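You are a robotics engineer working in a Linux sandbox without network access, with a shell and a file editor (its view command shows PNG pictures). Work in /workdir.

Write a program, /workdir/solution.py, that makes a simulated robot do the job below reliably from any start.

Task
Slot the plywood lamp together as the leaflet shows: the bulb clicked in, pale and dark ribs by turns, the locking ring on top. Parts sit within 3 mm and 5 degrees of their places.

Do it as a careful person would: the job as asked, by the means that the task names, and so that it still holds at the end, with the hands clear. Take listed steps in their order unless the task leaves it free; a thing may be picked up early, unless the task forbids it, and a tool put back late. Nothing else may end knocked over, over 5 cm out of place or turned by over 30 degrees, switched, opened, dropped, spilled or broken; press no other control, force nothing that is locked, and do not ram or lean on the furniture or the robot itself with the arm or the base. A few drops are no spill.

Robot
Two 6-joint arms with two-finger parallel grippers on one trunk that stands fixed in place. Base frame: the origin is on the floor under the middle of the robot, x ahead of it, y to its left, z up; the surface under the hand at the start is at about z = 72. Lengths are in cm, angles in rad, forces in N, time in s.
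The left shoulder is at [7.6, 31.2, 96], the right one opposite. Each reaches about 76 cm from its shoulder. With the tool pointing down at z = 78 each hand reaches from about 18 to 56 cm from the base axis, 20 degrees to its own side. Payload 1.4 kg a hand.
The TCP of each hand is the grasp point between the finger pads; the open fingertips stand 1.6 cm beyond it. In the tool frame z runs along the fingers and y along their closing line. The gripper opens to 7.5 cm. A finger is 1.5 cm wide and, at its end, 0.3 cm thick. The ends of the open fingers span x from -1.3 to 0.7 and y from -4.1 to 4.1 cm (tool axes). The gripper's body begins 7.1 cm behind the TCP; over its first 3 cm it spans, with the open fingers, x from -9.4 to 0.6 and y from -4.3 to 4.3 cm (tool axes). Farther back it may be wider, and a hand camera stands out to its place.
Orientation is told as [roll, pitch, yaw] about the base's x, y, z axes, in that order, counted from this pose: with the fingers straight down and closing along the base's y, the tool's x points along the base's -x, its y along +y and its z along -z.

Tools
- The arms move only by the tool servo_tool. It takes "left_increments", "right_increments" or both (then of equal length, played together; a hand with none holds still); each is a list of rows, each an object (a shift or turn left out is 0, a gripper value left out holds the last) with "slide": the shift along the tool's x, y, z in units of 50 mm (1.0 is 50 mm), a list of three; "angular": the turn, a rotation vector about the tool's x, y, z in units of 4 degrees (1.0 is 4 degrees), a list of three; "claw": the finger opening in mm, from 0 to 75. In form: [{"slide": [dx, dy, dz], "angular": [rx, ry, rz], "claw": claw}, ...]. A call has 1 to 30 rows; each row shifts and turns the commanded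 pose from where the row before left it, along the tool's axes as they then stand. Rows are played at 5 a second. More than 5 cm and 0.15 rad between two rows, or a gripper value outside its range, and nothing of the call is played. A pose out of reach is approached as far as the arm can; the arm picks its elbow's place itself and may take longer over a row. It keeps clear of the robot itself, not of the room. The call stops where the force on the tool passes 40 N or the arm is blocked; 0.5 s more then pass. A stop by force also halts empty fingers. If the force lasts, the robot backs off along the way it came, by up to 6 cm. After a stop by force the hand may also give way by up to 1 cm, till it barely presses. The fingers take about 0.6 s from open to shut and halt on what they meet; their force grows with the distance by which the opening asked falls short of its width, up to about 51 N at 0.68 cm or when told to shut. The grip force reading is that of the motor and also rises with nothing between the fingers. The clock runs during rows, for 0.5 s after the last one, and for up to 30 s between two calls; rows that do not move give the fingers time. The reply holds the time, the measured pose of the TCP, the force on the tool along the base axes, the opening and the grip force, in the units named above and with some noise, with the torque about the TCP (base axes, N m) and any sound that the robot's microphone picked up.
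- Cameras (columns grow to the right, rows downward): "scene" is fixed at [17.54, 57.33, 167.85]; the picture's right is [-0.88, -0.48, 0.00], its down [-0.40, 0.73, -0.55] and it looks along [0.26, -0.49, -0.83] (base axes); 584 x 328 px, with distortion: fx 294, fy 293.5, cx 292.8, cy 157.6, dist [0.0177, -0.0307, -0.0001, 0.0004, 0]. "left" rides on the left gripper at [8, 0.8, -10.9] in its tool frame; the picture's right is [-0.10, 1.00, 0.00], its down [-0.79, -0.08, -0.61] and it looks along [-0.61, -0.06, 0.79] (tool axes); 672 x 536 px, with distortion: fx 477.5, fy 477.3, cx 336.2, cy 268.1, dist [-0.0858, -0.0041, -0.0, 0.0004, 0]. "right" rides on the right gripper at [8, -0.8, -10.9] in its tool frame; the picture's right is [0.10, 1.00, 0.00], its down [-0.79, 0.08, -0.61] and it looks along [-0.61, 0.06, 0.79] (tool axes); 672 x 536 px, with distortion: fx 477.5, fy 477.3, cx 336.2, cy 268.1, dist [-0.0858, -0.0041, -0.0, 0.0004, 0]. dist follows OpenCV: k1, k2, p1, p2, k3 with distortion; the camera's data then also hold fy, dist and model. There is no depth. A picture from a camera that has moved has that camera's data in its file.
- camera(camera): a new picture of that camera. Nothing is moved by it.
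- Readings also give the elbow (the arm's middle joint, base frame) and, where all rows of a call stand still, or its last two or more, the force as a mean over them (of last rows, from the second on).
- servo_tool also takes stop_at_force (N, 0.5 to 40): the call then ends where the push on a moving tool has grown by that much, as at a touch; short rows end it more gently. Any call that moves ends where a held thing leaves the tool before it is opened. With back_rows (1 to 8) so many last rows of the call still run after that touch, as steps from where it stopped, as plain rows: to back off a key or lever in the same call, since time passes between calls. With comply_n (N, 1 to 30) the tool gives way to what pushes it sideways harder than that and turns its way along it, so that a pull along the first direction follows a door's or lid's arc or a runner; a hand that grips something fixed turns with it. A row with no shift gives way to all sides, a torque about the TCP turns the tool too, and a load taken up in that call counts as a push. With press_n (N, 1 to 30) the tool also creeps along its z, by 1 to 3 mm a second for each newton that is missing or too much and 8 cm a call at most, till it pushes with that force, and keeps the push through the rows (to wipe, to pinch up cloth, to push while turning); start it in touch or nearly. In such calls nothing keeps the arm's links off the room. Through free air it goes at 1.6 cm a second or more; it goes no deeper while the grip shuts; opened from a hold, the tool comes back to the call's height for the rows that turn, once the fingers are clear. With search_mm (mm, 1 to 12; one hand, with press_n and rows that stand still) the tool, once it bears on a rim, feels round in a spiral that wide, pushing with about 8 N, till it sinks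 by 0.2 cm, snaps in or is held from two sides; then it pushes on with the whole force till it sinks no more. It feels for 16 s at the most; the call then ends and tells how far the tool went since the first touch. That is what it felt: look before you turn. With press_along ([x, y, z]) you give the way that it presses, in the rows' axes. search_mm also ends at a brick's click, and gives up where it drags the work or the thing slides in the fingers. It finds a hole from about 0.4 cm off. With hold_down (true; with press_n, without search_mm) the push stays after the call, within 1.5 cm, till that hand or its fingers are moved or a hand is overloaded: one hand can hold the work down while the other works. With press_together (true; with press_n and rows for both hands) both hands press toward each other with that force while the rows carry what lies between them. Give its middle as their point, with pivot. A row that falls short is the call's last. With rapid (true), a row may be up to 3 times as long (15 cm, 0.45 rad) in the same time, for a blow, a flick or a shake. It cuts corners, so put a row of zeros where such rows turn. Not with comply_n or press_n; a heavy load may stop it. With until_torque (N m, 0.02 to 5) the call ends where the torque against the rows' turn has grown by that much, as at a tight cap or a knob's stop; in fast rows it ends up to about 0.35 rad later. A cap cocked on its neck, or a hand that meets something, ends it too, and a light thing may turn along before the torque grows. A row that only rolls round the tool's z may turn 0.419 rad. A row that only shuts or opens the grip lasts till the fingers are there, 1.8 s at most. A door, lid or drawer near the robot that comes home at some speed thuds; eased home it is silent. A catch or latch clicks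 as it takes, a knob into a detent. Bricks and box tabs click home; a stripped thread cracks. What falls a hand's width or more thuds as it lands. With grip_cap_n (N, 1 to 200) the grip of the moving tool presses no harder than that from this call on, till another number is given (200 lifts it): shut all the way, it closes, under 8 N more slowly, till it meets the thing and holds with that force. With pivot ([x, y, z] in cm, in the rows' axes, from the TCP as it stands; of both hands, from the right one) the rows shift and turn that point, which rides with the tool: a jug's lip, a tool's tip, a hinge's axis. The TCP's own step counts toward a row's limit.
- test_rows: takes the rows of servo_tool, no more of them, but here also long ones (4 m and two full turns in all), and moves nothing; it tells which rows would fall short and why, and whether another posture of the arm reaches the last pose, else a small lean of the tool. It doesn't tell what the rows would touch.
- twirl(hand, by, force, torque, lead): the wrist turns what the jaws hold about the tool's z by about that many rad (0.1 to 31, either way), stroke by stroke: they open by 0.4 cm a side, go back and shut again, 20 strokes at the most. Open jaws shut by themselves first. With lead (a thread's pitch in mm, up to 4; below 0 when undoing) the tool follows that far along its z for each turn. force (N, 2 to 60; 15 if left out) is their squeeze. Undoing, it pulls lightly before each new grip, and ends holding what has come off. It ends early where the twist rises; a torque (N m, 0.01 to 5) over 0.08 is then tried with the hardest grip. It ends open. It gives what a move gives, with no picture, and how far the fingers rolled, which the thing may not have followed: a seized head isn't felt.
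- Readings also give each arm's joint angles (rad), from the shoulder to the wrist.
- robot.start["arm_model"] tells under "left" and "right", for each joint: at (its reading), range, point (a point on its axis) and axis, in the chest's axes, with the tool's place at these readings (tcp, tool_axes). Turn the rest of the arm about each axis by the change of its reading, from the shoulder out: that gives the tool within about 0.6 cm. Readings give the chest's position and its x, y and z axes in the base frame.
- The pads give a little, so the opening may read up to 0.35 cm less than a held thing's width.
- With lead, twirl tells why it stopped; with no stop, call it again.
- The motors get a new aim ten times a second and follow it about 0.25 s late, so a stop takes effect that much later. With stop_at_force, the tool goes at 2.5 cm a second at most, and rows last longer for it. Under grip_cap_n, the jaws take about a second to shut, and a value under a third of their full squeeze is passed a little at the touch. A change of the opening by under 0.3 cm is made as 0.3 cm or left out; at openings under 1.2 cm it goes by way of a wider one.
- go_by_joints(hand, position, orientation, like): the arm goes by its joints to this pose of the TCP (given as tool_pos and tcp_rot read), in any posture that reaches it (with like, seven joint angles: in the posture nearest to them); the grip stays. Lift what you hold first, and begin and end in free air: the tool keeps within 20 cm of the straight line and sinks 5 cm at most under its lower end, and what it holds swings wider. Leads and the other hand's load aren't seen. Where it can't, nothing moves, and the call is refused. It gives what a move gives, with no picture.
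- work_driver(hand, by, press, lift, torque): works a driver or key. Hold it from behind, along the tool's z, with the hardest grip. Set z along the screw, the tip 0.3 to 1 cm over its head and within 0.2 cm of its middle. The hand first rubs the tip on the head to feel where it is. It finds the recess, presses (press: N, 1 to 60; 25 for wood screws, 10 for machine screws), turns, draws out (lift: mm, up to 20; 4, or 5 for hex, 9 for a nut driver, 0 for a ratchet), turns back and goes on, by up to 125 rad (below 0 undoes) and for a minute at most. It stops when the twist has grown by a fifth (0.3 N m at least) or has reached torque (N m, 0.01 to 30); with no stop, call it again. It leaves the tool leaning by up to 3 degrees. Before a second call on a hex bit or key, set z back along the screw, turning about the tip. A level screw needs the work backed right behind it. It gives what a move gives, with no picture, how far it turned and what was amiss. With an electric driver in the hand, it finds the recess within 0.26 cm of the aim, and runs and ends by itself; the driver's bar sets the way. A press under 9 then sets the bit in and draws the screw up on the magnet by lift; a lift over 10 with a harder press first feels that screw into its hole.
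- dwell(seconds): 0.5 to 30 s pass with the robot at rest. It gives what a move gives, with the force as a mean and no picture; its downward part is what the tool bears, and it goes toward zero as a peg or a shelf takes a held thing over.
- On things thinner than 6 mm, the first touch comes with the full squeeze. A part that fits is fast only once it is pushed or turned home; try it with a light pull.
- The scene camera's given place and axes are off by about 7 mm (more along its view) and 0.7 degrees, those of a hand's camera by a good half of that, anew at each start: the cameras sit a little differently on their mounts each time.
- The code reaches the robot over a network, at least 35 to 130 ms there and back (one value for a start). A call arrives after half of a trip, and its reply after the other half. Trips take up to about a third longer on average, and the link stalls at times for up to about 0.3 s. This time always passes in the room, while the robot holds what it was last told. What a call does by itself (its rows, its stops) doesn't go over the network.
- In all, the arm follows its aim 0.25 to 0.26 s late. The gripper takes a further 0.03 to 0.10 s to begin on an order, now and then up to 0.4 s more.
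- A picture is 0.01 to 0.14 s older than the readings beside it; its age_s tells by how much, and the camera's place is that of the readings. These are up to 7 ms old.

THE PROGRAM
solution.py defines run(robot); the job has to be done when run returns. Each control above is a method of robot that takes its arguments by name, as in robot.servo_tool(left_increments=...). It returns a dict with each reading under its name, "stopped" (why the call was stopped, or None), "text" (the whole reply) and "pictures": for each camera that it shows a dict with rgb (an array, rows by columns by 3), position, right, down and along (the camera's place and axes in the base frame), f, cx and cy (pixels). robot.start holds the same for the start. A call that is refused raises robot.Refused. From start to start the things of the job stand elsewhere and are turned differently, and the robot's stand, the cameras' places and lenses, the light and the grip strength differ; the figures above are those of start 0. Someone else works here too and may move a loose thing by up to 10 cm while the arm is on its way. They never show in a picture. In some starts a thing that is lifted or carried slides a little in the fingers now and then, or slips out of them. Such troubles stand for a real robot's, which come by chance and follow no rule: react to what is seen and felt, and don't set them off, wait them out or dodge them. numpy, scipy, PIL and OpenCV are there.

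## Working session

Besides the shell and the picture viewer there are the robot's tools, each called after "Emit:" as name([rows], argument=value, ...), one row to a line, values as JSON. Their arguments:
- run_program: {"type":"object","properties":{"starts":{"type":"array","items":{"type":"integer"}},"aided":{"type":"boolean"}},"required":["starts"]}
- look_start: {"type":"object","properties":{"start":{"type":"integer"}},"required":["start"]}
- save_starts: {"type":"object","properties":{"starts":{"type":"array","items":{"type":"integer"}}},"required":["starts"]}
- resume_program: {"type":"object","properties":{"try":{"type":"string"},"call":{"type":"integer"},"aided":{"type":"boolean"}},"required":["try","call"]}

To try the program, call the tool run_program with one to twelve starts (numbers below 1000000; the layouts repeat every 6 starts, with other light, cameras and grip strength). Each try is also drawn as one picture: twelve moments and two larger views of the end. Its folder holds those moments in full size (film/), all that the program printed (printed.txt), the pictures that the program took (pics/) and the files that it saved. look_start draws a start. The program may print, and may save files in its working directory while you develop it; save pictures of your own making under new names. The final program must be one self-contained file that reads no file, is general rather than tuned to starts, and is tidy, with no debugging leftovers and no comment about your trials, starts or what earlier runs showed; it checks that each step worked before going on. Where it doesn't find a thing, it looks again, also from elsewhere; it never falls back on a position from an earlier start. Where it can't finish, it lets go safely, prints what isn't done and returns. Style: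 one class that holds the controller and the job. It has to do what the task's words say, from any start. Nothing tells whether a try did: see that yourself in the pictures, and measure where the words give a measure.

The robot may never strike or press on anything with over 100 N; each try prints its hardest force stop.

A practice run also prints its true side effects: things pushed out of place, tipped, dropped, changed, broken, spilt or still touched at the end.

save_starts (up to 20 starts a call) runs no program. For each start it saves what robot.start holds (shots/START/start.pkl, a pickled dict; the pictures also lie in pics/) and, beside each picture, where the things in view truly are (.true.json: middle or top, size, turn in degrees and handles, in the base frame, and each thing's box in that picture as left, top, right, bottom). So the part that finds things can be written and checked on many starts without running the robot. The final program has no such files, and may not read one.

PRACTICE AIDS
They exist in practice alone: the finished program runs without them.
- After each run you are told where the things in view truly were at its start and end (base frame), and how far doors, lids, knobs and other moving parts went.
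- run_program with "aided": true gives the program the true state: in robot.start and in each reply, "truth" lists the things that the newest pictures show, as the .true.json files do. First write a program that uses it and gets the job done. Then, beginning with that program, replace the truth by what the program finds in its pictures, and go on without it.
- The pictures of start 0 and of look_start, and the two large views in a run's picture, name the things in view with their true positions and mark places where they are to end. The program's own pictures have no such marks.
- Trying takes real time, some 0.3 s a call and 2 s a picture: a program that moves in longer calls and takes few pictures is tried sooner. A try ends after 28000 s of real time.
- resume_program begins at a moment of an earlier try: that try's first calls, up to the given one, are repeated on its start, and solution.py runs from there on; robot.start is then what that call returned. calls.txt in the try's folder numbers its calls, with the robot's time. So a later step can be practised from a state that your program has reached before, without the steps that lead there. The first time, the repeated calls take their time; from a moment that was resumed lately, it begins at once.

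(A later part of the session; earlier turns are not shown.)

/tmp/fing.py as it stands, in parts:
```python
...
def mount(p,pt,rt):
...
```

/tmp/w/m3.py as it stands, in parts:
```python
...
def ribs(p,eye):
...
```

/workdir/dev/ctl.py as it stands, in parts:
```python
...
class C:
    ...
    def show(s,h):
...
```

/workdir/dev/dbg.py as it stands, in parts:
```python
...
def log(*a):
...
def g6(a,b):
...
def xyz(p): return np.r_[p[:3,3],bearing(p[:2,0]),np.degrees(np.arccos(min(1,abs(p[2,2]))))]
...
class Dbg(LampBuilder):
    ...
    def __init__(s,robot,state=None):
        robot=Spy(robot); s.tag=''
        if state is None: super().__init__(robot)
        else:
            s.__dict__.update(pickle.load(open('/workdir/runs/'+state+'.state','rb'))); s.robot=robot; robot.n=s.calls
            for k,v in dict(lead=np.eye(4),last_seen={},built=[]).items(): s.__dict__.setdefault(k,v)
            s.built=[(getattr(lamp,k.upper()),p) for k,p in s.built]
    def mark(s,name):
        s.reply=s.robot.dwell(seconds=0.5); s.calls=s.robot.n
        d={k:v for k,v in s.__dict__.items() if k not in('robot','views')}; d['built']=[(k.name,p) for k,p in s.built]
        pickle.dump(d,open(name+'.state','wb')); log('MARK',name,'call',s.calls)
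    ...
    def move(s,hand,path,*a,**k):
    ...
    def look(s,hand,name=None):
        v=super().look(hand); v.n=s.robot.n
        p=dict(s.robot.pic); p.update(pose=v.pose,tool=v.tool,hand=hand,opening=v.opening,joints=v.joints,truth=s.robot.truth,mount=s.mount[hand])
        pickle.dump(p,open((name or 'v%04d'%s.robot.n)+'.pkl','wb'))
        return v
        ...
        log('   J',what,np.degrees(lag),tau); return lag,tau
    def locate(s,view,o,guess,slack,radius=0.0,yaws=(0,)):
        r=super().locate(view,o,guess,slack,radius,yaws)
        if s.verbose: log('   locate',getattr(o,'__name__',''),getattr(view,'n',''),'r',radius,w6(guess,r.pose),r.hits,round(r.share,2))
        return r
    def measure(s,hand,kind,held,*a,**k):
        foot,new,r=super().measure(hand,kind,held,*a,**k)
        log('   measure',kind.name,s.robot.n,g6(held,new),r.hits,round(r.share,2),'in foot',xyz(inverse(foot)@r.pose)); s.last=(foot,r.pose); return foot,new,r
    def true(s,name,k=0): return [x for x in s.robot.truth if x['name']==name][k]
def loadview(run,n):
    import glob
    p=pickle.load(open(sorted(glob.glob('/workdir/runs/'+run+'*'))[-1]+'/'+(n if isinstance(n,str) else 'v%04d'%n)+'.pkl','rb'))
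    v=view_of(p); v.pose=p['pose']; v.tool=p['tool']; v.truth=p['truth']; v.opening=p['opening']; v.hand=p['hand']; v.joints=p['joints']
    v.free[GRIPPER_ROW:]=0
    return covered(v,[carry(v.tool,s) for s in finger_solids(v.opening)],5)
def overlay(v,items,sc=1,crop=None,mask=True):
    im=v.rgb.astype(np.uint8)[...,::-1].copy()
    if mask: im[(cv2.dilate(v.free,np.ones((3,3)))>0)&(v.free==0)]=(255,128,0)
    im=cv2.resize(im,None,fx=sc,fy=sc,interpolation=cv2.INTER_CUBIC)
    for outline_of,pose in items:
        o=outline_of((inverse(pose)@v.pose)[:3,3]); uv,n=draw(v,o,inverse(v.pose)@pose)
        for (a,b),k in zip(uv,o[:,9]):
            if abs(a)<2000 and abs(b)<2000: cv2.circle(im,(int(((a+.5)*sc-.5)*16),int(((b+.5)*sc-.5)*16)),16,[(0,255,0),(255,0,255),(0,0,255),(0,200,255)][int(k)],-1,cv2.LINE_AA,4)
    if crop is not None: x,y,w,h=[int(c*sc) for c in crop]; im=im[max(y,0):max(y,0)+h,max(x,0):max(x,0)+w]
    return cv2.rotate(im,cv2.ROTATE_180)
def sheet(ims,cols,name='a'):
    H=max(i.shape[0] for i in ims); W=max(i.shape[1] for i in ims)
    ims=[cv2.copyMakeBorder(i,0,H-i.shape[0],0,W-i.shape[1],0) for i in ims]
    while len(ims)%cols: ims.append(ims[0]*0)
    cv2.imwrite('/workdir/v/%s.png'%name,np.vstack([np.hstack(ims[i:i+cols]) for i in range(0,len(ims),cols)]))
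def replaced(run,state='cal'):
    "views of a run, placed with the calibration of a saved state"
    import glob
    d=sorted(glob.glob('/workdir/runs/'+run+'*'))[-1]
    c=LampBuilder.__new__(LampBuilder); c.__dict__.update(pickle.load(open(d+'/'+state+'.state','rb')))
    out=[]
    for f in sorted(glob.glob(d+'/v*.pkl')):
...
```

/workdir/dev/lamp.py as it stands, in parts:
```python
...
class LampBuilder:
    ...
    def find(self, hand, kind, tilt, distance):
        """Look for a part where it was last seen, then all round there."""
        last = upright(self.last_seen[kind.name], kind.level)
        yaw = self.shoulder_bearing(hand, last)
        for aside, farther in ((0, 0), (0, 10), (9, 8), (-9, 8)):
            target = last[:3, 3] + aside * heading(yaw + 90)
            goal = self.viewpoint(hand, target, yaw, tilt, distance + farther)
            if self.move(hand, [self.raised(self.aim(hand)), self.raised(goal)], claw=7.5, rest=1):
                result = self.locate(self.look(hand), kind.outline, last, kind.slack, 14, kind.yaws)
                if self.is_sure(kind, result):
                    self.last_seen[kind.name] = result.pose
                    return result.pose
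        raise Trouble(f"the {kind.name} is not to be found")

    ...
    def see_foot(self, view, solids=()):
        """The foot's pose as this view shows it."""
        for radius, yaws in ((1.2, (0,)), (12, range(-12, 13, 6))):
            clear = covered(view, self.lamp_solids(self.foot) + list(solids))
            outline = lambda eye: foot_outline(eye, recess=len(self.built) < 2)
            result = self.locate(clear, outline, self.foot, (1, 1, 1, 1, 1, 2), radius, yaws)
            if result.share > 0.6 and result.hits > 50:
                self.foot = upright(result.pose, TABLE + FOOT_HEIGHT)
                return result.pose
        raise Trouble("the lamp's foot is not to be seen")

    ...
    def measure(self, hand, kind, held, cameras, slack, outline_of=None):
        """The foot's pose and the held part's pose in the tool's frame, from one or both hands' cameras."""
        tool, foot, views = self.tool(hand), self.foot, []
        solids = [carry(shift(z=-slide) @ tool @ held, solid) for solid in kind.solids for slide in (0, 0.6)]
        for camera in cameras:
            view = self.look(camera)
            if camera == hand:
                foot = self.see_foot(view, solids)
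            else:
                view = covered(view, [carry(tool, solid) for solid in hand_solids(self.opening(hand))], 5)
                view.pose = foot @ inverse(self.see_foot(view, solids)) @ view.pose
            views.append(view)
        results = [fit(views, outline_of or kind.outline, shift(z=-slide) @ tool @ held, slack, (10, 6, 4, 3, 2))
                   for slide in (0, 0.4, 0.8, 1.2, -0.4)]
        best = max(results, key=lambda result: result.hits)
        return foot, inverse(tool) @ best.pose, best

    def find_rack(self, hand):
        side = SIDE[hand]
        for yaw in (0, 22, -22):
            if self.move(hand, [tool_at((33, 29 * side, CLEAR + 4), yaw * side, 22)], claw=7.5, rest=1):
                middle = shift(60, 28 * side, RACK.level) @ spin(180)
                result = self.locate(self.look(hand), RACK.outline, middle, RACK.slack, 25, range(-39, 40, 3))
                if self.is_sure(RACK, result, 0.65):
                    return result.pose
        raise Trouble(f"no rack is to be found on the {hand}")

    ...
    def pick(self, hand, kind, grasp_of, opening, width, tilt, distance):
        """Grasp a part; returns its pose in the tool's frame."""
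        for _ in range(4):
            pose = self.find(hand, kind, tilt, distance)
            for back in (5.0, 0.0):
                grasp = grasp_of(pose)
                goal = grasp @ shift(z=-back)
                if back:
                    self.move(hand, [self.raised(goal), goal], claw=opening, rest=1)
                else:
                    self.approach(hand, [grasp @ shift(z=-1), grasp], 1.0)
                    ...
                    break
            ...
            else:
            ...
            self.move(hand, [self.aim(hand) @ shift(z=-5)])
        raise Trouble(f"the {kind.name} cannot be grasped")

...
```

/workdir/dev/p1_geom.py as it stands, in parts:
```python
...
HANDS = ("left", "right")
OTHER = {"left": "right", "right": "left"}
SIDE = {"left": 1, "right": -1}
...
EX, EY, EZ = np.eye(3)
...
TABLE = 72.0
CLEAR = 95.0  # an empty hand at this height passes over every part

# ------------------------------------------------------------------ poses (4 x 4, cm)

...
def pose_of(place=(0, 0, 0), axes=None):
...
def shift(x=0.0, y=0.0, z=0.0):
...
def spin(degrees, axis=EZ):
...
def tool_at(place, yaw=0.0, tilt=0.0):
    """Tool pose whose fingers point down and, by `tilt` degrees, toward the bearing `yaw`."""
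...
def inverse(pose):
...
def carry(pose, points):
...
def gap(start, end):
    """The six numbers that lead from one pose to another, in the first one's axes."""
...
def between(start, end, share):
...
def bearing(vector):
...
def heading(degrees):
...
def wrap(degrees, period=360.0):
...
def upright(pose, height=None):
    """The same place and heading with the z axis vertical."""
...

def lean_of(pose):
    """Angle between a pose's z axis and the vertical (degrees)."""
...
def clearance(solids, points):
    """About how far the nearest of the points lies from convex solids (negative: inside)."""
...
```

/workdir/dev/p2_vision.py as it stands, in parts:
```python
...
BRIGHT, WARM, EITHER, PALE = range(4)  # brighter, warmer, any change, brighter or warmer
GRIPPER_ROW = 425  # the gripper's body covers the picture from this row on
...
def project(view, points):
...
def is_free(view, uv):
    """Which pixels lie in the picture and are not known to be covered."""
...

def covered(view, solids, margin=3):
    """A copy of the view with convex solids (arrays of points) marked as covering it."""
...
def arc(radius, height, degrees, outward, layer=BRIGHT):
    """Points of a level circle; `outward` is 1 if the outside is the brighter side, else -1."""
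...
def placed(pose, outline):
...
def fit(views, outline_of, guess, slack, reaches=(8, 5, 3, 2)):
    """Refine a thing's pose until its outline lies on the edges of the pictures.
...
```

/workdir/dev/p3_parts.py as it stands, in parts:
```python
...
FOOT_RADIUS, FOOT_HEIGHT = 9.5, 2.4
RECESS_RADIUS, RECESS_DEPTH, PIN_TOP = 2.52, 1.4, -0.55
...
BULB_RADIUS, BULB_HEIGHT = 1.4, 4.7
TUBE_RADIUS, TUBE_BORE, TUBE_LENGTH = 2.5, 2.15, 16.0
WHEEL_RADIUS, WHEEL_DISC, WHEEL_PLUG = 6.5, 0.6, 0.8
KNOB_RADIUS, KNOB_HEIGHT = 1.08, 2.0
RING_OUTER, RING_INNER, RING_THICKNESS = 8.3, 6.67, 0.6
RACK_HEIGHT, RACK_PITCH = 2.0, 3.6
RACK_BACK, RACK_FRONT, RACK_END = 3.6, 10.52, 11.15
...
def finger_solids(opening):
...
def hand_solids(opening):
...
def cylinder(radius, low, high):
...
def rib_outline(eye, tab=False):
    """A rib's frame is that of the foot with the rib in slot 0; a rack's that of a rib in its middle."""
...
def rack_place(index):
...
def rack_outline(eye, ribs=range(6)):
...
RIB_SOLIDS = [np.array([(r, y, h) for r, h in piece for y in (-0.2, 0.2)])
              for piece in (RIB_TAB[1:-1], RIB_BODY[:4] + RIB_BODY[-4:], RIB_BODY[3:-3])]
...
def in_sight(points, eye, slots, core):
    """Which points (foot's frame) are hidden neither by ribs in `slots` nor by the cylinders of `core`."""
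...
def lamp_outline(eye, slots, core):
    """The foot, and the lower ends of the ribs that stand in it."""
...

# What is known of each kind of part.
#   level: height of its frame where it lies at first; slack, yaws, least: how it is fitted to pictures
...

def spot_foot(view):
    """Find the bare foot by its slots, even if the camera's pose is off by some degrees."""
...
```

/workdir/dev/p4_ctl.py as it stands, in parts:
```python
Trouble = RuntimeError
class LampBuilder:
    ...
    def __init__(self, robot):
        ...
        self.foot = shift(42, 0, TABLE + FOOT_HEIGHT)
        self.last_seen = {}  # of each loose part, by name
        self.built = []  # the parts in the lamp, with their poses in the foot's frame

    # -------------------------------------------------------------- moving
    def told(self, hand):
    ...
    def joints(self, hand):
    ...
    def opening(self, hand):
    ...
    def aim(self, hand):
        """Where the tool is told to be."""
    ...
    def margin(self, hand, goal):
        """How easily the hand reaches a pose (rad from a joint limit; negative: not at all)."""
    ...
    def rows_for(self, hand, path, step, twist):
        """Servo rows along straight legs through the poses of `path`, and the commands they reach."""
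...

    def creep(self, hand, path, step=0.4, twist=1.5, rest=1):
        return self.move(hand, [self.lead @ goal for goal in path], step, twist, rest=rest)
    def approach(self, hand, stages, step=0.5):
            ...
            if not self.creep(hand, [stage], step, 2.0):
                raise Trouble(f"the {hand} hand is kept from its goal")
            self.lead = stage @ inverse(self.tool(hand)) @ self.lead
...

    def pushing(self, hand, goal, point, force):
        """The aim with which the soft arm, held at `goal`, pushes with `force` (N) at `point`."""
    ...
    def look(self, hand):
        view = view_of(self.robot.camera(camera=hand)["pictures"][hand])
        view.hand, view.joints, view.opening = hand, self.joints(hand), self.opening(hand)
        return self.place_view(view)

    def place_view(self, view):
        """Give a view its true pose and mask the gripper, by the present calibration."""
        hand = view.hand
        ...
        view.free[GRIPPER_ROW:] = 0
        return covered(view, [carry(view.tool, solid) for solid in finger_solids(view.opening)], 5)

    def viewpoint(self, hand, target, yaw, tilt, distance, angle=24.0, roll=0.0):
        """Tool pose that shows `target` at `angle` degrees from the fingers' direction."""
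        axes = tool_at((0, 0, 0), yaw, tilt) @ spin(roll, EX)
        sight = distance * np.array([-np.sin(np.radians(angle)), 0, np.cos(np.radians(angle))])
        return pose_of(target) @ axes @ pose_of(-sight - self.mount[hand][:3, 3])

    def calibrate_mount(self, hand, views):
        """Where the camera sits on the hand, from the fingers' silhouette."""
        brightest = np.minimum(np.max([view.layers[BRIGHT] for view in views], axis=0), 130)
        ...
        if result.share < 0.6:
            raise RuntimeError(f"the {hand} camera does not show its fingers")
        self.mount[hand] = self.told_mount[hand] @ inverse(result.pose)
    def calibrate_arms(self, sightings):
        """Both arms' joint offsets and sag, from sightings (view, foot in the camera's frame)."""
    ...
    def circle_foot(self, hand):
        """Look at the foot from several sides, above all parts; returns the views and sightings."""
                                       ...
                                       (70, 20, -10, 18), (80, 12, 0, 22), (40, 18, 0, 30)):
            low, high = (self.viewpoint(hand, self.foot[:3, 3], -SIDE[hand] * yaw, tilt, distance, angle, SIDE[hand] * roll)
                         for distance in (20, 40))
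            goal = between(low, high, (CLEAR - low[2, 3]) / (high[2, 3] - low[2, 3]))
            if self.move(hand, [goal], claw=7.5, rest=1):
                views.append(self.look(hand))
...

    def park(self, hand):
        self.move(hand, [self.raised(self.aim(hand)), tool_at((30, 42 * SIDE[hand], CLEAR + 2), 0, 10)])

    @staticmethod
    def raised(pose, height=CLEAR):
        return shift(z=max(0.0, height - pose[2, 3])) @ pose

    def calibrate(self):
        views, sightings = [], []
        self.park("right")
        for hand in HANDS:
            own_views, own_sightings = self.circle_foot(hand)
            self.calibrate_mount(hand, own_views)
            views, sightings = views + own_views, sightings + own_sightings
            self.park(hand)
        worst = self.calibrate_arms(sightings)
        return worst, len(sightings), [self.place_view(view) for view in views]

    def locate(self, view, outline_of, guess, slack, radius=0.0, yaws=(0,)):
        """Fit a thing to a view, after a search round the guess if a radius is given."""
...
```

```bash
cd /workdir && python3 - <<'E'
p='/workdir/dev/p3_parts.py'; s=open(p).read()
a=s.index('# What is known of each kind'); b=s.index('def spot_foot')
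s=s[:a]+'''# Ways to rub a part about on the rim of its seat: strokes through sways, in the part's frame.
SPIRAL = [[-0.5 * EZ]] + [[k / 16 * heading(45 * k), (k + 1) / 16 * heading(45 * k + 45)] for k in range(3, 24, 2)]
ACROSS = [[-0.7 * EZ], [1.3 * EY], [-1.3 * EY], [-EZ], [-1.2 * EZ]]

# What is known of each kind of part.
#   level: the height of its frame where it lies at first
#   slack, yaws, least: how it is fitted to pictures there; held_...: the same between the fingers
#   grip: the tool's pose in its frame; opening, width: of the fingers before and while they hold it
#   seat: the height of its frame above the foot in the lamp; hover: how far above that it is brought
#   tip: its point that touches first; depth: how far it sinks from there
#   push, strokes: how it seeks its seat; home: the forces that press it home
BULB = SimpleNamespace(
    name="bulb", outline=bulb_outline, solids=[cylinder(BULB_RADIUS, 0, BULB_HEIGHT)], level=TABLE,
    slack=(0.5, 0.5, 0.15, 0.1, 0.1, 0.01), yaws=(0,), least=25,
    held_outline=bulb_base_outline, held_slack=(0.2, 0.2, 0.5, 2, 2, 0.01),
    grip=tool_at((0, 0, 3.2), 0, 10), opening=4.5, width=2.7, seat=-RECESS_DEPTH, hover=4.0,
    tip=0 * EZ, depth=0.85, push=2.5, strokes=SPIRAL, home=(5, 10, 15, 20, 25, 30))
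TUBE = SimpleNamespace(
    name="tube", outline=tube_outline, solids=[cylinder(TUBE_RADIUS, -TUBE_LENGTH, 0)], level=TABLE + TUBE_LENGTH,
    slack=(0.5, 0.5, 0.5, 0.7, 0.7, 0.01), yaws=(0,), least=30,
    held_outline=tube_outline, held_slack=(0.5, 0.5, 0.7, 2, 2, 0.01),
    grip=tool_at((0, 0, -4), 0, 45), opening=7.5, width=4.9, seat=TUBE_LENGTH - RECESS_DEPTH, hover=7.4,
    tip=-TUBE_LENGTH * EZ, depth=RECESS_DEPTH, push=2.0, strokes=SPIRAL, home=(3, 4, 6))
WHEEL = SimpleNamespace(
    name="wheel", outline=wheel_outline, level=TABLE + WHEEL_DISC + WHEEL_PLUG,
    solids=[cylinder(WHEEL_RADIUS, -WHEEL_DISC, 0), cylinder(KNOB_RADIUS, 0, KNOB_HEIGHT)],
    slack=(0.5, 0.5, 0.5, 1, 1, 3), yaws=range(-12, 13, 6), least=60,
    held_outline=wheel_outline, held_slack=(0.5, 0.5, 0.7, 3, 3, 3),
    grip=tool_at((0, 0, 2.0), 0, 18), opening=4.2, width=2.05, seat=TUBE.seat + WHEEL_DISC, hover=4.0,
    tip=-(WHEEL_DISC + WHEEL_PLUG) * EZ, depth=WHEEL_PLUG, push=1.5, strokes=SPIRAL, home=(3, 4))
RIB = SimpleNamespace(
    name="rib", solids=RIB_SOLIDS, level=TABLE + RACK_HEIGHT, slack=(1, 1, 0.7, 1, 1, 3), least=45,
    held_outline=lambda eye: rib_outline(eye, tab=True), held_slack=(0.5, 0.06, 0.5, 0.4, 3, 0.5),
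    grip=tool_at((9.4, 0, 6.3), 180, 45), opening=1.6, width=0.35, seat=0.0, hover=3.2,
    tip=np.array([6.9, 0, -1.5]), depth=1.5, push=1.5, strokes=ACROSS, home=(3, 4, 6))
RING = SimpleNamespace(
    name="ring", outline=ring_outline, solids=[cylinder(RING_OUTER, -RING_THICKNESS, 0)], level=TABLE + 1.6,
    slack=(0.5, 0.5, 0.5, 1, 1, 0.01), yaws=(0,), least=40,
    held_outline=ring_outline, held_slack=(0.5, 0.5, 0.7, 3, 3, 0.01),
    grip=tool_at((-0.5, 7.485, 0.45), 0, 22), opening=3.4, width=1.55, seat=15.75 + RING_THICKNESS, hover=5.0)
KINDS = {kind.name: kind for kind in (BULB, TUBE, WHEEL, RING)}
CORE = [(BULB_RADIUS, 0, 3.3), (TUBE_RADIUS, 0, TUBE.seat), (WHEEL_RADIUS, TUBE.seat, WHEEL.seat)]


'''+s[b:]
open(p,'w').write(s)

p='/workdir/dev/p4_ctl.py'; s=open(p).read()
s=s.replace('''        self.last_seen = {}  # of each loose part, by name
        self.built = []  # the parts in the lamp, with their poses in the foot's frame
''','''        self.first_foot = self.foot
        self.loose = {}  # where each part that is still to be picked was last seen, by name
        self.racks = {}  # on each hand's side: its pose, and its ribs from the lamp outward
        self.core = []  # bulb, tube and wheel as far as they are fitted
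        self.slots = []  # of the foot, that hold a rib
''')
a=s.index('    def creep('); b=s.index('    def pushing(')
s=s[:a]+'''    def reaches(self, hand, path):
        """Whether the robot would play a path to its end."""
        rows = self.rows_for(hand, path, 12, 30)[0]
        return rows is not None and "would fall short" not in self.robot.test_rows(**{hand + "_increments": rows[:30]})["text"]

    def follow(self, hand, path, step=3.0, twist=6.0, claw=None):
        if not self.move(hand, path, step, twist, claw, rest=1):
            raise Trouble(f"the {hand} hand was kept from its goal")

    def go(self, hand, goal, claw):
        """Take an empty hand to a pose, passing over all parts."""
        if self.aim(hand)[2, 3] < CLEAR - 1:
            self.follow(hand, [raised(self.aim(hand))])
        self.follow(hand, [raised(goal), goal], claw=claw)
        lag = gap(self.told(hand), self.command[hand])
        if np.linalg.norm(lag[:3]) > 0.8 or np.linalg.norm(lag[3:]) > 0.025:  # count was lost at a stop
            self.command[hand] = self.told(hand)

    def creep(self, hand, path, step=0.4, twist=1.5):
        self.follow(hand, [self.lead @ goal for goal in path], step, twist)

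    def approach(self, hand, stages, step=0.5):
        """Go through poses one by one, making up for the lag seen at each."""
        self.lead = np.eye(4)
        for stage, gain in zip(stages, (1.0, 0.8, 0.6, 0.6, 0.6)):
            self.creep(hand, [stage], step, 2.0)
            tool = self.tool(hand)
            self.lead = between(tool, stage, gain) @ inverse(tool) @ self.lead

'''+s[b:]
s=s.replace('''        view.hand, view.joints, view.opening = hand, self.joints(hand), self.opening(hand)
        return self.place_view(view)
''','''        view.hand, view.joints, view.opening = hand, self.joints(hand), self.opening(hand)
        view.other = [carry(self.tool(OTHER[hand]), solid) for solid in hand_solids(self.opening(OTHER[hand]))]
        return self.place_view(view)
''')
s=s.replace("return covered(view, [carry(view.tool, solid) for solid in finger_solids(view.opening)], 5)",
"return covered(view, view.other + [carry(view.tool, solid) for solid in finger_solids(view.opening)], 5)")
s=s.replace('"""Give a view its true pose and mask the gripper, by the present calibration."""','"""Give a view its true pose and mask both hands, by the present calibration."""')
a=s.index('    def viewpoint('); b=s.index('    def calibrate_mount(')
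s=s[:a]+'''    def viewpoint(self, hand, target, yaw, tilt, distance, angle=24.0, roll=0.0):
        """Tool pose above all parts that shows `target` at `angle` degrees from the fingers' direction."""
        axes = tool_at((0, 0, 0), yaw, tilt) @ spin(roll, EX)
        sight = carry(axes, [-np.sin(np.radians(angle)), 0, np.cos(np.radians(angle))])
        pose = pose_of(target) @ axes @ pose_of(-self.mount[hand][:3, 3])
        return pose_of(-sight * max(distance, (pose[2, 3] - CLEAR) / sight[2])) @ pose

'''+s[b:]
s=s.replace('''            low, high = (self.viewpoint(hand, self.foot[:3, 3], -SIDE[hand] * yaw, tilt, distance, angle, SIDE[hand] * roll)
                         for distance in (20, 40))
            goal = between(low, high, (CLEAR - low[2, 3]) / (high[2, 3] - low[2, 3]))
''','''            goal = self.viewpoint(hand, self.foot[:3, 3], -SIDE[hand] * yaw, tilt, 20, angle, SIDE[hand] * roll)
''')
a=s.index('    def park('); b=s.index('    def locate(')
s=s[:a]+'''    def park(self, hand):
        self.go(hand, tool_at((30, 42 * SIDE[hand], CLEAR + 2), 0, 10), 7.5)

    def calibrate(self):
        """Learn both arms' faults from pictures of the foot; returns these pictures."""
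        views, sightings = [], []
        self.park("right")
        for hand in HANDS:
            own_views, own_sightings = self.circle_foot(hand)
            if len(own_sightings) < 3:
                raise Trouble(f"the {hand} camera does not find the lamp's foot")
            self.calibrate_mount(hand, own_views)
            views, sightings = views + own_views, sightings + own_sightings
            self.park(hand)
        self.calibrate_arms(sightings)
        self.first_foot = self.foot
        return [self.place_view(view) for view in views]

'''+s[b:]
s=s.replace('raise RuntimeError(','raise Trouble(')
open(p,'w').write(s)

p='/workdir/dev/p1_geom.py'; s=open(p).read()
s=s.replace('''def lean_of(pose):''','''def raised(pose, height=CLEAR):
    return shift(z=max(0.0, height - pose[2, 3])) @ pose


def lean_of(pose):''')
s=s.replace("# ------------------------------------------------------------------ poses","WORK_X = 44.0  # how far ahead of the robot the lamp stands while it is built\nWORK_BEARING = 152.0  # from the lamp to the slot that the left hand fills; mirrored for the right\n\n# ------------------------------------------------------------------ poses").replace("every part\n\nWORK_X","every part\nWORK_X")
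open(p,'w').write(s)
E
cat > dev/p5_job.py <<'E'

    # -------------------------------------------------------------- finding

    def shoulder_bearing(self, hand, pose):
        return bearing(pose[:3, 3] - self.chain[hand].points[0])

    @staticmethod
    def is_sure(kind, result, share=0.75):
        return result.share > share and result.hits >= kind.least

    def survey(self, kind, views):
        """Note the best find of a part in any of the views, anywhere within reach."""
        finds = []
        for view in views:
            result = self.locate(view, kind.outline, shift(45, 0, kind.level), kind.slack, 50, kind.yaws)
            if self.is_sure(kind, result) and 22 < result.pose[0, 3] < 72:
                finds.append(result)
                if result.share > 0.9:
                    break
        if finds:
            self.loose[kind.name] = max(finds, key=lambda result: result.hits * result.share).pose

    def find(self, hand, kind):
        """Look for a part where it was last seen, then all round there; returns its pose and the view."""
        last = upright(self.loose[kind.name], kind.level)
        yaw, tilt = self.shoulder_bearing(hand, last), 25 if last[0, 3] > 48 else 8
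        for aside, distance in ((0, 28), (0, 38), (9, 36), (-9, 36)):
            target = np.r_[last[:2, 3], (TABLE + kind.level) / 2] + aside * heading(yaw + 90)
            goal = self.viewpoint(hand, target, yaw, tilt, distance)
            if self.reaches(hand, [raised(self.aim(hand)), goal]):
                self.go(hand, goal, 7.5)
                view = self.look(hand)
                result = self.locate(view, kind.outline, last, kind.slack, 14, kind.yaws)
                if self.is_sure(kind, result):
                    self.loose[kind.name] = result.pose
                    return result.pose, view
        raise Trouble(f"the {kind.name} is not to be found")

    def find_rack(self, hand):
        """Find the rack on a hand's side and how pale its ribs are."""
        side = SIDE[hand]
        for yaw in (0, 22, -22):
            self.go(hand, tool_at((33, 29 * side, CLEAR + 4), yaw * side, 22), 7.5)
            view = self.look(hand)
            result = self.locate(view, rack_outline, shift(60, 28 * side, RIB.level) @ spin(180), RIB.slack, 25, range(-39, 40, 3))
            if result.share > 0.65 and result.hits > 80:
                faces = np.vstack([carry(result.pose @ rack_place(k), np.linspace((7.3, 0, 1), (8.5, 0, 9), 9)) for k in range(6)])
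                board = carry(result.pose, np.linspace((9.9, -10, 0), (9.9, 10, 0), 20))
                face, wood = (np.percentile(shades(view, BRIGHT, points), 70) for points in (faces, board))
                self.racks[hand] = SimpleNamespace(pose=result.pose, ribs=list(range(6))[::-side], paleness=face / wood)
                return
        raise Trouble(f"no rack is to be found on the {hand}")

    def obstacles(self, but=None):
        """Points of the racks, their ribs and the loose parts."""
        points = [carry(pose, np.vstack(KINDS[name].solids)) for name, pose in self.loose.items() if name != but]
        for rack in self.racks.values():
            points += [carry(rack.pose, np.linspace((x, -RACK_END, 0), (x, RACK_END, 0), 9)) for x in (RACK_BACK, RACK_FRONT)]
            points += [carry(rack.pose @ rack_place(k), np.vstack(RIB_SOLIDS)) for k in rack.ribs]
        return np.vstack(points)

    def lamp_points(self):
        pieces = [cylinder(*piece) for piece in [(FOOT_RADIUS, -FOOT_HEIGHT, 0)] + self.core]
        return carry(self.foot, np.vstack(pieces + [carry(spin(30 * k), np.vstack(RIB_SOLIDS)) for k in self.slots]))

    def see_foot(self, view, solids=(), radius=1.2):
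        """The foot's pose as this view shows it."""
        view = covered(view, solids)
        for radius, yaws in ((radius, (0,) if radius < 2 else (-6, 0, 6)), (12, range(-12, 13, 6))):
            result = self.locate(view, lambda eye: lamp_outline(eye, self.slots, self.core), self.foot,
                                 (1, 1, 1, 1, 1, 2), radius, yaws)
            if result.share > 0.6 and result.hits > 50:
                self.foot = upright(result.pose, TABLE + FOOT_HEIGHT)
                return result.pose
        raise Trouble("the lamp's foot is not to be seen")

    def post_watch(self, hand):
        """Send a hand to where it sees the whole lamp and, from the side, the other hand's work."""
        goal = self.viewpoint(hand, self.foot[:3, 3] + 8 * EZ, -55 * SIDE[hand], 25, 37, 28)
        if np.linalg.norm(gap(self.aim(hand), goal) * [1, 1, 1, 30, 30, 30]) > 1.5:
            self.go(hand, goal, 7.5)

    def visible(self, outline_of, inside, slots=None):
        """An outline without what the lamp hides of a part that has the pose `inside` in the foot's frame."""
        def outline(eye):
            points = outline_of(eye)
            return points[in_sight(carry(inside, points[:, :3]), carry(inside, eye), self.slots if slots is None else slots, self.core)]
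        return outline

    def measure(self, hand, kind, held, cameras):
        """The foot's pose and the held part's pose in the tool's frame, from one or both hands' cameras."""
        tool, foot, views = self.tool(hand), self.foot, []
        solids = [carry(shift(z=-slide) @ tool @ held, solid) for solid in kind.solids for slide in (0, 0.6)]
        for camera in cameras:
            view = self.look(camera)
            seen = self.see_foot(view, solids)
            foot = seen if camera == hand else foot
            view.pose = foot @ inverse(seen) @ view.pose
            views.append(view)
        outline = self.visible(kind.held_outline, inverse(foot) @ tool @ held)
        guesses = [shift(z=-slide) @ tool @ spin(pitch, EY) @ held for pitch in (0, 4, -4) for slide in (0, 0.5, 1, -0.4)]
        results = [fit(views, outline, guess, kind.held_slack, (10, 6, 4, 3, 2)) for guess in guesses]
        self.result = best = max(results, key=lambda result: result.hits + 3 * (result is results[0]))
        self.views = views
        return foot, inverse(tool) @ best.pose

    def inspect(self, hand, kind, seat, view=None):
        """How a part lies off its seat in the lamp, as a pose in the seat's frame; None if it does not show."""
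        view = view or self.look(hand)
        place = self.see_foot(view) @ seat
        result = self.locate(view, self.visible(kind.outline, seat), place, (0.5, 0.5, 0.5, 2, 2, kind.slack[5]))
        return inverse(place) @ result.pose if self.is_sure(kind, result, 0.6) else None

    # -------------------------------------------------------------- picking

    def choose_grip(self, hand, kind, pose, view):
        """The tool's pose in a round part's frame that is easy to reach and keeps clear of other things."""
        points = np.vstack([self.obstacles(kind.name), self.lamp_points()])
        if kind is RING:  # the bars of its stand show as wood beside its rim
            beside = carry(pose, np.vstack([arc(radius, -RING_THICKNESS, np.arange(0, 360, 3), 1)[:, :3] for radius in (5.8, 9.2)]))
            warmth = shades(view, WARM, beside)
            points = np.vstack([points, beside[warmth > np.percentile(warmth, 30) + 25]])
        mirror = np.diag([1, SIDE[hand], 1, 1])
        natural = self.shoulder_bearing(hand, pose) - bearing(pose[:2, 0])
        choices = []
        for aside in range(-70, 71, 7):
            grip = spin(natural + aside) @ mirror @ kind.grip @ mirror
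            poses = [pose @ grip @ shift(z=-5), pose @ grip]
            room = min(clearance([carry(tool, solid) for solid in hand_solids(kind.opening)], points) for tool in poses)
            choices.append((min(room, 2.5) + 4 * min(self.margin(hand, poses[1]), 0.25) - abs(aside) / 100, grip, poses))
        for _, grip, poses in sorted(choices, key=lambda choice: -choice[0]):
            if self.reaches(hand, [raised(poses[0])] + poses):
                return grip
        raise Trouble(f"the {kind.name} is out of reach")

    def grasp(self, hand, kind, outline_of, pose, grip):
        """Close in on a part, looking on the way, and grip it; returns its pose in the tool's frame or None."""
        self.go(hand, pose @ grip @ shift(z=-5), kind.opening)
        for stages in ((-2.5, -1, 0), (0, 0)):
            result = self.locate(self.look(hand), outline_of, pose, kind.slack, 1.0)
            if not self.is_sure(kind, result, 0.6):
                break
            pose = result.pose
            self.approach(hand, [pose @ grip @ shift(z=back) for back in stages], 1.0)
        else:
            self.grip(hand, 0)
            if self.holds(hand, kind):
                return inverse(self.tool(hand)) @ pose
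            self.grip(hand, kind.opening)
        self.follow(hand, [pose @ grip @ shift(z=-5)], 1.5)
        return None

    def holds(self, hand, kind):
        return abs(self.opening(hand) - kind.width) < min(0.45, 0.55 * kind.width)

    def pick(self, kind):
        """Grasp a loose part with the hand on its side; returns that hand and the part's pose in the tool's frame."""
        hand = "left" if self.loose[kind.name][1, 3] > 3 else "right"
        self.post_watch(OTHER[hand])
        for _ in range(4):
            pose, view = self.find(hand, kind)
            held = self.grasp(hand, kind, kind.outline, pose, self.choose_grip(hand, kind, pose, view))
            if held is not None:
                return hand, held
        raise Trouble(f"the {kind.name} cannot be grasped")

    def release(self, hand, kind):
        self.grip(hand, kind.opening)
        self.follow(hand, [self.tool(hand) @ shift(z=-5)], 1.0)

    # -------------------------------------------------------------- fitting

    def seek(self, hand, kind, place, goal):
        """Set the held part down over its `place` and rub it about; True once it has begun to sink in."""
        tip, touch = carry(place, kind.tip) + kind.depth * EZ, shift(z=kind.depth) @ goal

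        def sunk():
            return (tip - carry(self.tool(hand) @ inverse(touch), tip))[2]

        def bearing_on(sway):
            sway = place[:3, :3] @ sway
            spot = pose_of(0.15 * sway - (0.15 + max(sunk(), 0)) * EZ) @ touch
            return self.pushing(hand, spot, tip, 1.2 * sway - kind.push * EZ)

        self.creep(hand, [shift(z=-0.15) @ touch, bearing_on(0 * EZ)], 0.25)
        for stroke in kind.strokes:
            if sunk() > 0.5:
                break
            self.creep(hand, [bearing_on(sway) for sway in stroke], 0.3)
        return sunk() > 0.5

    def press(self, hand, kind, place, goal, forces):
        """Push the held part down, harder and harder until it clicks, then relax; True if it clicked."""
        tip, clicked = carry(place, kind.tip), False
        for force in forces:
            height = (carry(self.tool(hand) @ inverse(goal), tip) - tip)[2]
            self.creep(hand, [self.pushing(hand, shift(z=max(height - 0.4, 0)) @ goal, tip, -force * EZ)], 0.6, 2.0)
            clicked = "snap" in self.reply["text"]
            if clicked:
                break
        self.creep(hand, [self.tool(hand)], 1.0, 3.0)
        return clicked

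    def insert(self, hand, kind, held, seat, cameras):
        """Sink the part that hovers over its seat into it; returns its pose in the tool's frame."""
        for offset in ((0, 0), (0, 0.1), (0, -0.1), (0.12, 0), (-0.12, 0), (0.1, 0.2), (0.1, -0.2), (0.25, 0), (0, 0)):
            foot, held = self.measure(hand, kind, held, cameras)
            place = foot @ seat @ shift(*offset)
            goal = place @ inverse(held)
            self.approach(hand, [shift(z=kind.depth + height) @ goal for height in (0.75, 0.5, 0.25)])
            if self.seek(hand, kind, place, goal):
                if self.press(hand, kind, place, goal, kind.home):
                    return held
                if kind is not BULB:
                    foot, held = self.measure(hand, kind, held, cameras)
                    if carry(inverse(foot @ seat) @ self.tool(hand) @ held, kind.tip)[2] - kind.tip[2] < 0.25:
                        return held
            self.creep(hand, [self.tool(hand), shift(z=kind.depth + 1.4) @ goal])
        raise Trouble(f"the {kind.name} does not go into its place")

    def bring(self, hand, kind, held, seat):
        """Carry a round part over its seat; returns the seat, turned by slots to suit the arm."""
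        heading_now = bearing(-(self.foot @ seat @ inverse(held))[:2, 0])
        seat = seat @ spin(30 * round(wrap(self.shoulder_bearing(hand, self.foot) - heading_now) / 30))
        hover = shift(z=kind.hover) @ self.foot @ seat @ inverse(held)
        self.follow(hand, [raised(self.aim(hand), hover[2, 3]), hover], 2.0)
        return seat

    def fit_core(self, kind):
        """Fit the bulb, the tube or the wheel."""
        hand, held = self.pick(kind)
        cameras = [hand, OTHER[hand]] if kind is BULB else [OTHER[hand]]
        seat = self.bring(hand, kind, held, shift(z=kind.seat))
        foot, held = self.measure(hand, kind, held, cameras)
        heights = np.linspace(kind.hover - 0.4, kind.depth + 1.4, 3)
        self.approach(hand, [shift(z=height) @ foot @ seat @ inverse(held) for height in heights], 0.8)
        held = self.insert(hand, kind, held, seat, cameras)
        del self.loose[kind.name]
        if kind is BULB:
            self.slide_foot(hand, held)
        self.release(hand, kind)
        error = self.inspect(hand if kind is BULB else OTHER[hand], kind, seat)
        self.core = CORE[:len(self.core) + 1]
        return error

    # -------------------------------------------------------------- ribs

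    def rib_hands(self):
        return sorted(HANDS, key=lambda hand: -self.racks[hand].paleness)

    def work_place(self, hand):
        """Where the lamp is to stand while a hand takes the next rib from its rack and fits it."""
        rack = self.racks[hand]
        rib = rack.pose @ rack_place(rack.ribs[0])
        solids, things = hand_solids(RIB.opening), self.obstacles()
        lane = np.vstack([carry(rib @ shift(out, 0, RIB.hover) @ RIB.grip, np.vstack(solids)) for out in (0, 3, 6.3)])
        lane = lane[lane[:, 2] < CLEAR + 2, :2]
        swung = spin(SIDE[hand] * (WORK_BEARING - 65)) @ RIB.grip

        def merit(place):
            room = min(np.hypot(*(things - place)[:, :2].T).min() - 10.3,
                       np.hypot(*(lane - place[:2]).T).min() - (10.3 if self.slots else WHEEL_RADIUS),
                       clearance([carry(pose_of(place) @ swung, solid) for solid in solids], things))
            return min(room, 2.5) - 0.05 * abs(place[1] - self.first_foot[1, 3])

        return max((np.array([WORK_X, y, TABLE + FOOT_HEIGHT]) for y in np.arange(-15, 15, 0.5)), key=merit)

    def slide_foot(self, hand, held):
        """Slide the foot to its work place by the clicked bulb, and press that home again."""
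        travel = self.work_place(self.rib_hands()[0]) - self.foot[:3, 3]
        if np.linalg.norm(travel) > 1.2:
            self.creep(hand, [pose_of(travel * (1 + 0.4 / np.linalg.norm(travel)) - 0.2 * EZ) @ self.tool(hand)], 0.5)
            self.press(hand, BULB, self.tool(hand) @ held, self.tool(hand), (15, 26))
            self.foot = pose_of(travel) @ self.foot

    def free_slots(self, hand):
        """The empty slots that are for this hand's ribs."""
        odd = hand != self.rib_hands()[0]
        return [k for k in range(12) if k not in self.slots and (not self.slots or (k - self.slots[0]) % 2 == odd)]

    def slot_bearing(self, hand, slot):
        """Bearing of a slot from the lamp's axis, counted toward the hand's side."""
        return SIDE[hand] * bearing((self.foot @ spin(30 * slot))[:2, 0]) % 360

    def take_rib(self, hand):
        """Grasp the next rib in the rack; returns its pose in the tool's frame."""
        rack = self.racks[hand]
        place = rack_place(rack.ribs[0])

        def outline(eye):
            return placed(inverse(place), rack_outline(carry(place, eye), rack.ribs))

        for radius, distance in ((1.5, 28), (12, 36), (12, 42), (12, 32)):
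            rib = upright(rack.pose @ place, RIB.level)
            self.go(hand, self.viewpoint(hand, carry(rib, [8, 0, 4]), bearing(-rib[:2, 0]), 28, distance), 7.5)
            result = self.locate(self.look(hand), outline, rib, RIB.slack, radius, (0,) if radius < 2 else range(-24, 25, 4))
            if self.is_sure(RIB, result, 0.65):
                rack.pose = result.pose @ inverse(place)
                held = self.grasp(hand, RIB, outline, result.pose, RIB.grip)
                if held is not None:
                    rack.ribs.pop(0)
                    return held
        raise Trouble("a rib cannot be taken from its rack")

    def bring_rib(self, hand, held, seat):
        """Lift a rib from its rack and carry it round the lamp until it hovers just outside its slot."""
        side, height = SIDE[hand], self.foot[2, 3] + RIB.hover
        self.creep(hand, [shift(z=2.2) @ self.tool(hand)], 0.4)
        lifted = upright(self.tool(hand) @ held, height + 0.3)
        first = inverse(self.foot @ seat) @ lifted @ shift(6.3)
        edge = carry(first, [5.2, 0, 0])
        knots = np.linspace((np.hypot(*edge[:2]), bearing(edge), bearing(first[:2, 0])), (11.5, -30 * side, -20 * side), 4)
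        path = [self.foot @ seat @ pose_of(radius * heading(angle) + RIB.hover * EZ) @ spin(yaw) @ shift(-5.2)
                for radius, angle, yaw in [*knots, (10.2, -12 * side, -8 * side), (7.7, 0, 0)]]
        self.follow(hand, [rib @ inverse(held) for rib in [lifted] + path], 2.0)

    def enter_notch(self, hand, held, seat):
        """Move a hovering rib inward into the wheel's notch; returns its pose in the tool's frame and its seat."""
        foot, held = self.measure(hand, RIB, held, [hand, OTHER[hand]])
        wheel = fit(self.views[1:], self.visible(wheel_outline, seat @ shift(z=WHEEL.seat)),
                    foot @ seat @ shift(z=WHEEL.seat), (0.3, 0.3, 0.2, 1, 1, 3))
        self.wheel = wheel, foot @ seat
        if self.is_sure(WHEEL, wheel, 0.6):
            notch = carry(inverse(foot @ seat) @ wheel.pose, [5.9, 0, 0])
            seat = seat @ spin(-np.degrees(np.clip(notch[1], -0.5, 0.5) / notch[2]), EX)
        seat = seat @ shift(0.06)
        self.approach(hand, [foot @ seat @ shift(out, 0, height) @ inverse(held)
                             for out, height in ((2.2, 2.9), (1.6, 2.7), (0.8, 2.55), (0.1, 2.4))])
        return held, seat

    def next_stand(self, hand, slot):
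        """The foot's pose for the next rib, or after the last one as near to its first pose as the hand can turn it."""
        side, now = SIDE[hand], self.slot_bearing(hand, slot)
        for worker in self.rib_hands():
            if self.racks[worker].ribs:
                turns = [wrap(SIDE[worker] * (WORK_BEARING - self.slot_bearing(worker, k))) for k in self.free_slots(worker)]
                turn_by = min(turns, key=lambda by: abs(now + side * by - (WORK_BEARING - 35)))
                return pose_of(self.work_place(worker)) @ spin(bearing(self.foot[:2, 0]) + turn_by)
        back = side * wrap(bearing(self.first_foot[:2, 0]) - bearing(self.foot[:2, 0]))
        turn_by = side * (np.clip(now + back, WORK_BEARING - 60, WORK_BEARING - 14) - now)
        return pose_of(self.first_foot[:3, 3]) @ spin(bearing(self.foot[:2, 0]) + turn_by)

    def swing(self, hand, held, target):
        """Turn and slide the lamp to a new stand by the rib that the hand has just fitted."""
        for _ in range(3):
            centre, tool = self.foot[:3, 3], self.tool(hand)
            travel, turn_by = target[:3, 3] - centre, wrap(bearing(target[:2, 0]) - bearing(self.foot[:2, 0]))
            if np.linalg.norm(travel) < 1.3 and abs(turn_by) < 4.5:
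                return
            shares = np.linspace(0, 1, int(abs(turn_by) / 8) + 3)[1:]
            motions = [pose_of(centre + share * travel - 0.15 * EZ) @ spin(share * turn_by) @ pose_of(-centre) for share in shares]
            twisted = pose_of(tool[:3, 3]) @ spin(np.clip(turn_by, -5.5, 5.5)) @ pose_of(axes=tool[:3, :3])  # the grip yields
            self.creep(hand, [motion @ twisted for motion in motions] + [motions[-1] @ tool], 0.9, 3.0)
            self.press(hand, RIB, self.tool(hand) @ held, self.tool(hand), (3,))
            self.foot = target
            self.see_foot(self.look(hand), [carry(self.tool(hand) @ held, solid) for solid in RIB.solids], 2.5)

    def fit_rib(self, hand):
        self.post_watch(OTHER[hand])
        slot = min(self.free_slots(hand), key=lambda k: abs(self.slot_bearing(hand, k) - (WORK_BEARING - 11)))
        held = self.take_rib(hand)
        self.bring_rib(hand, held, spin(30 * slot))
        held, seat = self.enter_notch(hand, held, spin(30 * slot))
        held = self.insert(hand, RIB, held, seat, [hand, OTHER[hand]])
        self.slots.append(slot)
        self.swing(hand, held, self.next_stand(hand, slot))
        self.release(hand, RIB)

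    # -------------------------------------------------------------- the job

    def prepare(self):
        views = self.calibrate()
        for kind in KINDS.values():
            self.survey(kind, views)
        for hand in HANDS:
            self.find_rack(hand)
E
python3 - <<'E'
p='/workdir/dev/p2_vision.py'; s=open(p).read()
s=s.replace('''def covered(view''','''def shades(view, layer, points):
    """A layer's values where points show; 0 where they do not."""
    uv = project(view, points)
    return map_coordinates(view.layers[layer], uv.T[::-1], order=1) * is_free(view, uv)


def covered(view''')
open(p,'w').write(s)
p='/workdir/dev/dbg.py'; s=open(p).read()
s=s.replace('''            for k,v in dict(lead=np.eye(4),last_seen={},built=[]).items(): s.__dict__.setdefault(k,v)
            s.built=[(getattr(lamp,k.upper()),p) for k,p in s.built]
''','')
s=s.replace("""if k not in('robot','views')}; d['built']=[(k.name,p) for k,p in s.built]""","""if k not in('robot','views')}""")
s=s.replace("p.update(pose=v.pose,","p.update(other=v.other,slots=list(s.slots),core=list(s.core),foot=s.foot,pose=v.pose,")
s=s.replace("""    v.free[GRIPPER_ROW:]=0
    return covered(v,[""","""    v.free[GRIPPER_ROW:]=0; v.other=p.get('other',[]); v.slots=p.get('slots'); v.core=p.get('core'); v.foot=p.get('foot')
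    return covered(v,v.other+[""")
a=s.index("    def measure("); b=s.index("    def true(")
s=s[:a]+'''    def measure(s,hand,kind,held,*a,**k):
        foot,new=super().measure(hand,kind,held,*a,**k); r=s.result; p=inverse(foot)@r.pose; p=spin(-30*round(bearing(p[:2,0])/30))@p
        log('   measure',kind.name,s.robot.n,g6(held,new),r.hits,round(r.share,2),'in foot',g6(np.eye(4),p),s.truth_near(kind,r.pose)); return foot,new
    def truth_near(s,kind,pose):
        rs=[x for x in s.robot.truth or [] if kind.name in x['name']]
        if not rs: return ''
        x=min(rs,key=lambda x: np.linalg.norm(np.array(x['centre'])-carry(pose,[7.75,0,7.95]))); return 'TRUE',x['centre'],x['yaw'],x['tilt']
    def seek(s,hand,kind,place,goal):
        s.at=(place,goal,kind); s.where(hand,'before'); ok=super().seek(hand,kind,place,goal); s.at=None; log('   seek',kind.name,ok); return ok
    at=None
    def where(s,hand,what=''):
        place,goal,kind=s.at; t=place@pose_of(kind.tip); log('    >',s.robot.n,what,g6(t,s.tool(hand)@inverse(goal)@t),s.reply[hand+'_force'])
    def creep(s,hand,*a,**k):
        super().creep(hand,*a,**k)
        if s.at: s.where(hand)
    def press(s,hand,kind,place,goal,forces):
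        s.at=(place,goal,kind); ok=super().press(hand,kind,place,goal,forces); s.at=None; return ok
    def grasp(s,hand,kind,o,pose,grip):
        held=super().grasp(hand,kind,o,pose,grip)
        log('  grasp',kind.name,s.robot.n,'yaw',round(bearing(-s.tool(hand)[:2,0])),None if held is None else g6(grip,inverse(held)),s.opening(hand)); return held
    def enter_notch(s,hand,held,seat):
        out=super().enter_notch(hand,held,seat); w,p=s.wheel; log('   wheel',g6(p,w.pose),w.hits,round(w.share,2)); return out
    def swing(s,hand,held,target):
        n=s.robot.n; a=xyz(s.foot); super().swing(hand,held,target); log('  swing',s.robot.n-n,'calls from',a[:4],'target',xyz(target)[:4],'got',xyz(s.foot)[:4])
    def inspect(s,hand,kind,*a,**k):
        e=super().inspect(hand,kind,*a,**k); log('  inspect',kind.name,s.robot.n,None if e is None else g6(np.eye(4),e)); return e
    def reaches(s,hand,path):
        ok=super().reaches(hand,path)
        if not ok: log('  not reachable',hand,xyz(path[-1]))
        return ok
'''+s[b:]
s=s.replace("        if s.verbose: log('   locate'","        if s.verbose or r.share<.8: log('   locate'")
open(p,'w').write(s)
E
rm dev/ribs.py; sh dev/build.sh && cd dev && python3 -c "import dbg" && cd .. && cat > solution.py <<'E'
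import sys; sys.path.insert(0,'/workdir/dev')
from dbg import *
def run(robot):
    c=Dbg(robot); c.verbose=False; t=time.time()
    c.prepare(); log({k:xyz(p) for k,p in c.loose.items()},[(xyz(r.pose),r.paleness) for r in c.racks.values()],time.time()-t); c.mark('prep')
    for kind in (BULB,TUBE,WHEEL):
        log('=====',kind.name); c.fit_core(kind); log(xyz(c.foot),time.time()-t); c.mark(kind.name)
    for h in c.rib_hands():
        while c.racks[h].ribs:
            log('===== rib',len(c.slots),time.time()-t); c.fit_rib(h); c.mark('rib%d'%len(c.slots))
E
```

```text
(no output)
```

Emit:
run_program(starts=[1], aided=true)

```text
start 1: the program crashed; ended at 373 s after 244 calls; force stops 0; side effects: sl tube is still touched; picture: runs/018_start1/film.png
truly, at the start (base frame, cm): lamp foot middle [42.8, -1.0, 73.2], turned -86.0 degrees; diffuser tube middle [62.9, -3.8, 80.0], turned -103.0 degrees; notched wheel middle [34.6, -29.9, 73.7], turned -59.0 degrees; pale rib middle [53.6, 30.5, 81.9], turned -156.0 degrees; pale rib middle [55.1, 27.2, 81.9], turned -156.0 degrees; pale rib middle [56.6, 23.9, 81.9], turned -156.0 degrees; pale rib middle [58.1, 20.6, 81.9], turned -156.0 degrees; pale rib middle [59.6, 17.4, 81.9], turned -156.0 degrees; pale rib middle [61.0, 14.1, 81.9], turned -156.0 degrees; dark rib middle [51.0, -25.6, 81.9], turned -179.0 degrees; dark rib middle [51.1, -29.2, 81.9], turned -179.0 degrees; dark rib middle [51.2, -32.8, 81.9], turned -179.0 degrees; dark rib middle [51.3, -36.4, 81.9], turned -179.0 degrees; dark rib middle [51.3, -40.0, 81.9], turned -179.0 degrees; dark rib middle [51.4, -43.6, 81.9], turned -179.0 degrees; locking ring middle [37.2, 22.1, 73.3], turned -102.0 degrees
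truly, at the end (base frame, cm): lamp foot middle [44.6, -4.0, 73.2], turned -84.0 degrees; diffuser tube middle [44.1, -3.5, 85.0], turned -99.0 degrees; notched wheel middle [34.6, -29.9, 73.7], turned -59.0 degrees; pale rib middle [53.6, 30.5, 81.9], turned -156.0 degrees; pale rib middle [55.1, 27.2, 81.9], turned -156.0 degrees; pale rib middle [56.6, 23.9, 81.9], turned -156.0 degrees; pale rib middle [58.1, 20.6, 81.9], turned -156.0 degrees; pale rib middle [59.6, 17.4, 81.9], turned -156.0 degrees; pale rib middle [61.0, 14.1, 81.9], turned -156.0 degrees; dark rib middle [51.0, -25.6, 81.9], turned -179.0 degrees; dark rib middle [51.1, -29.2, 81.9], turned -179.0 degrees; dark rib middle [51.2, -32.8, 81.9], turned -179.0 degrees; dark rib middle [51.3, -36.4, 81.9], turned -179.0 degrees; dark rib middle [51.3, -40.0, 81.9], turned -179.0 degrees; dark rib middle [51.4, -43.6, 81.9], turned -179.0 degrees; locking ring middle [37.2, 22.1, 73.3], turned -102.0 degrees
Traceback (most recent call last):
  File "solution.py", line 7, in run
    log('=====',kind.name); c.fit_core(kind); log(xyz(c.foot),time.time()-t); c.mark(kind.name)
                            ~~~~~~~~~~^^^^^^
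  File "/workdir/dev/lamp.py", line 1093, in fit_core
    held = self.insert(hand, kind, held, seat, cameras)
  File "/workdir/dev/lamp.py", line 1075, in insert
    raise Trouble(f"the {kind.name} does not go into its place")
RuntimeError: the tube does not go into its place
```

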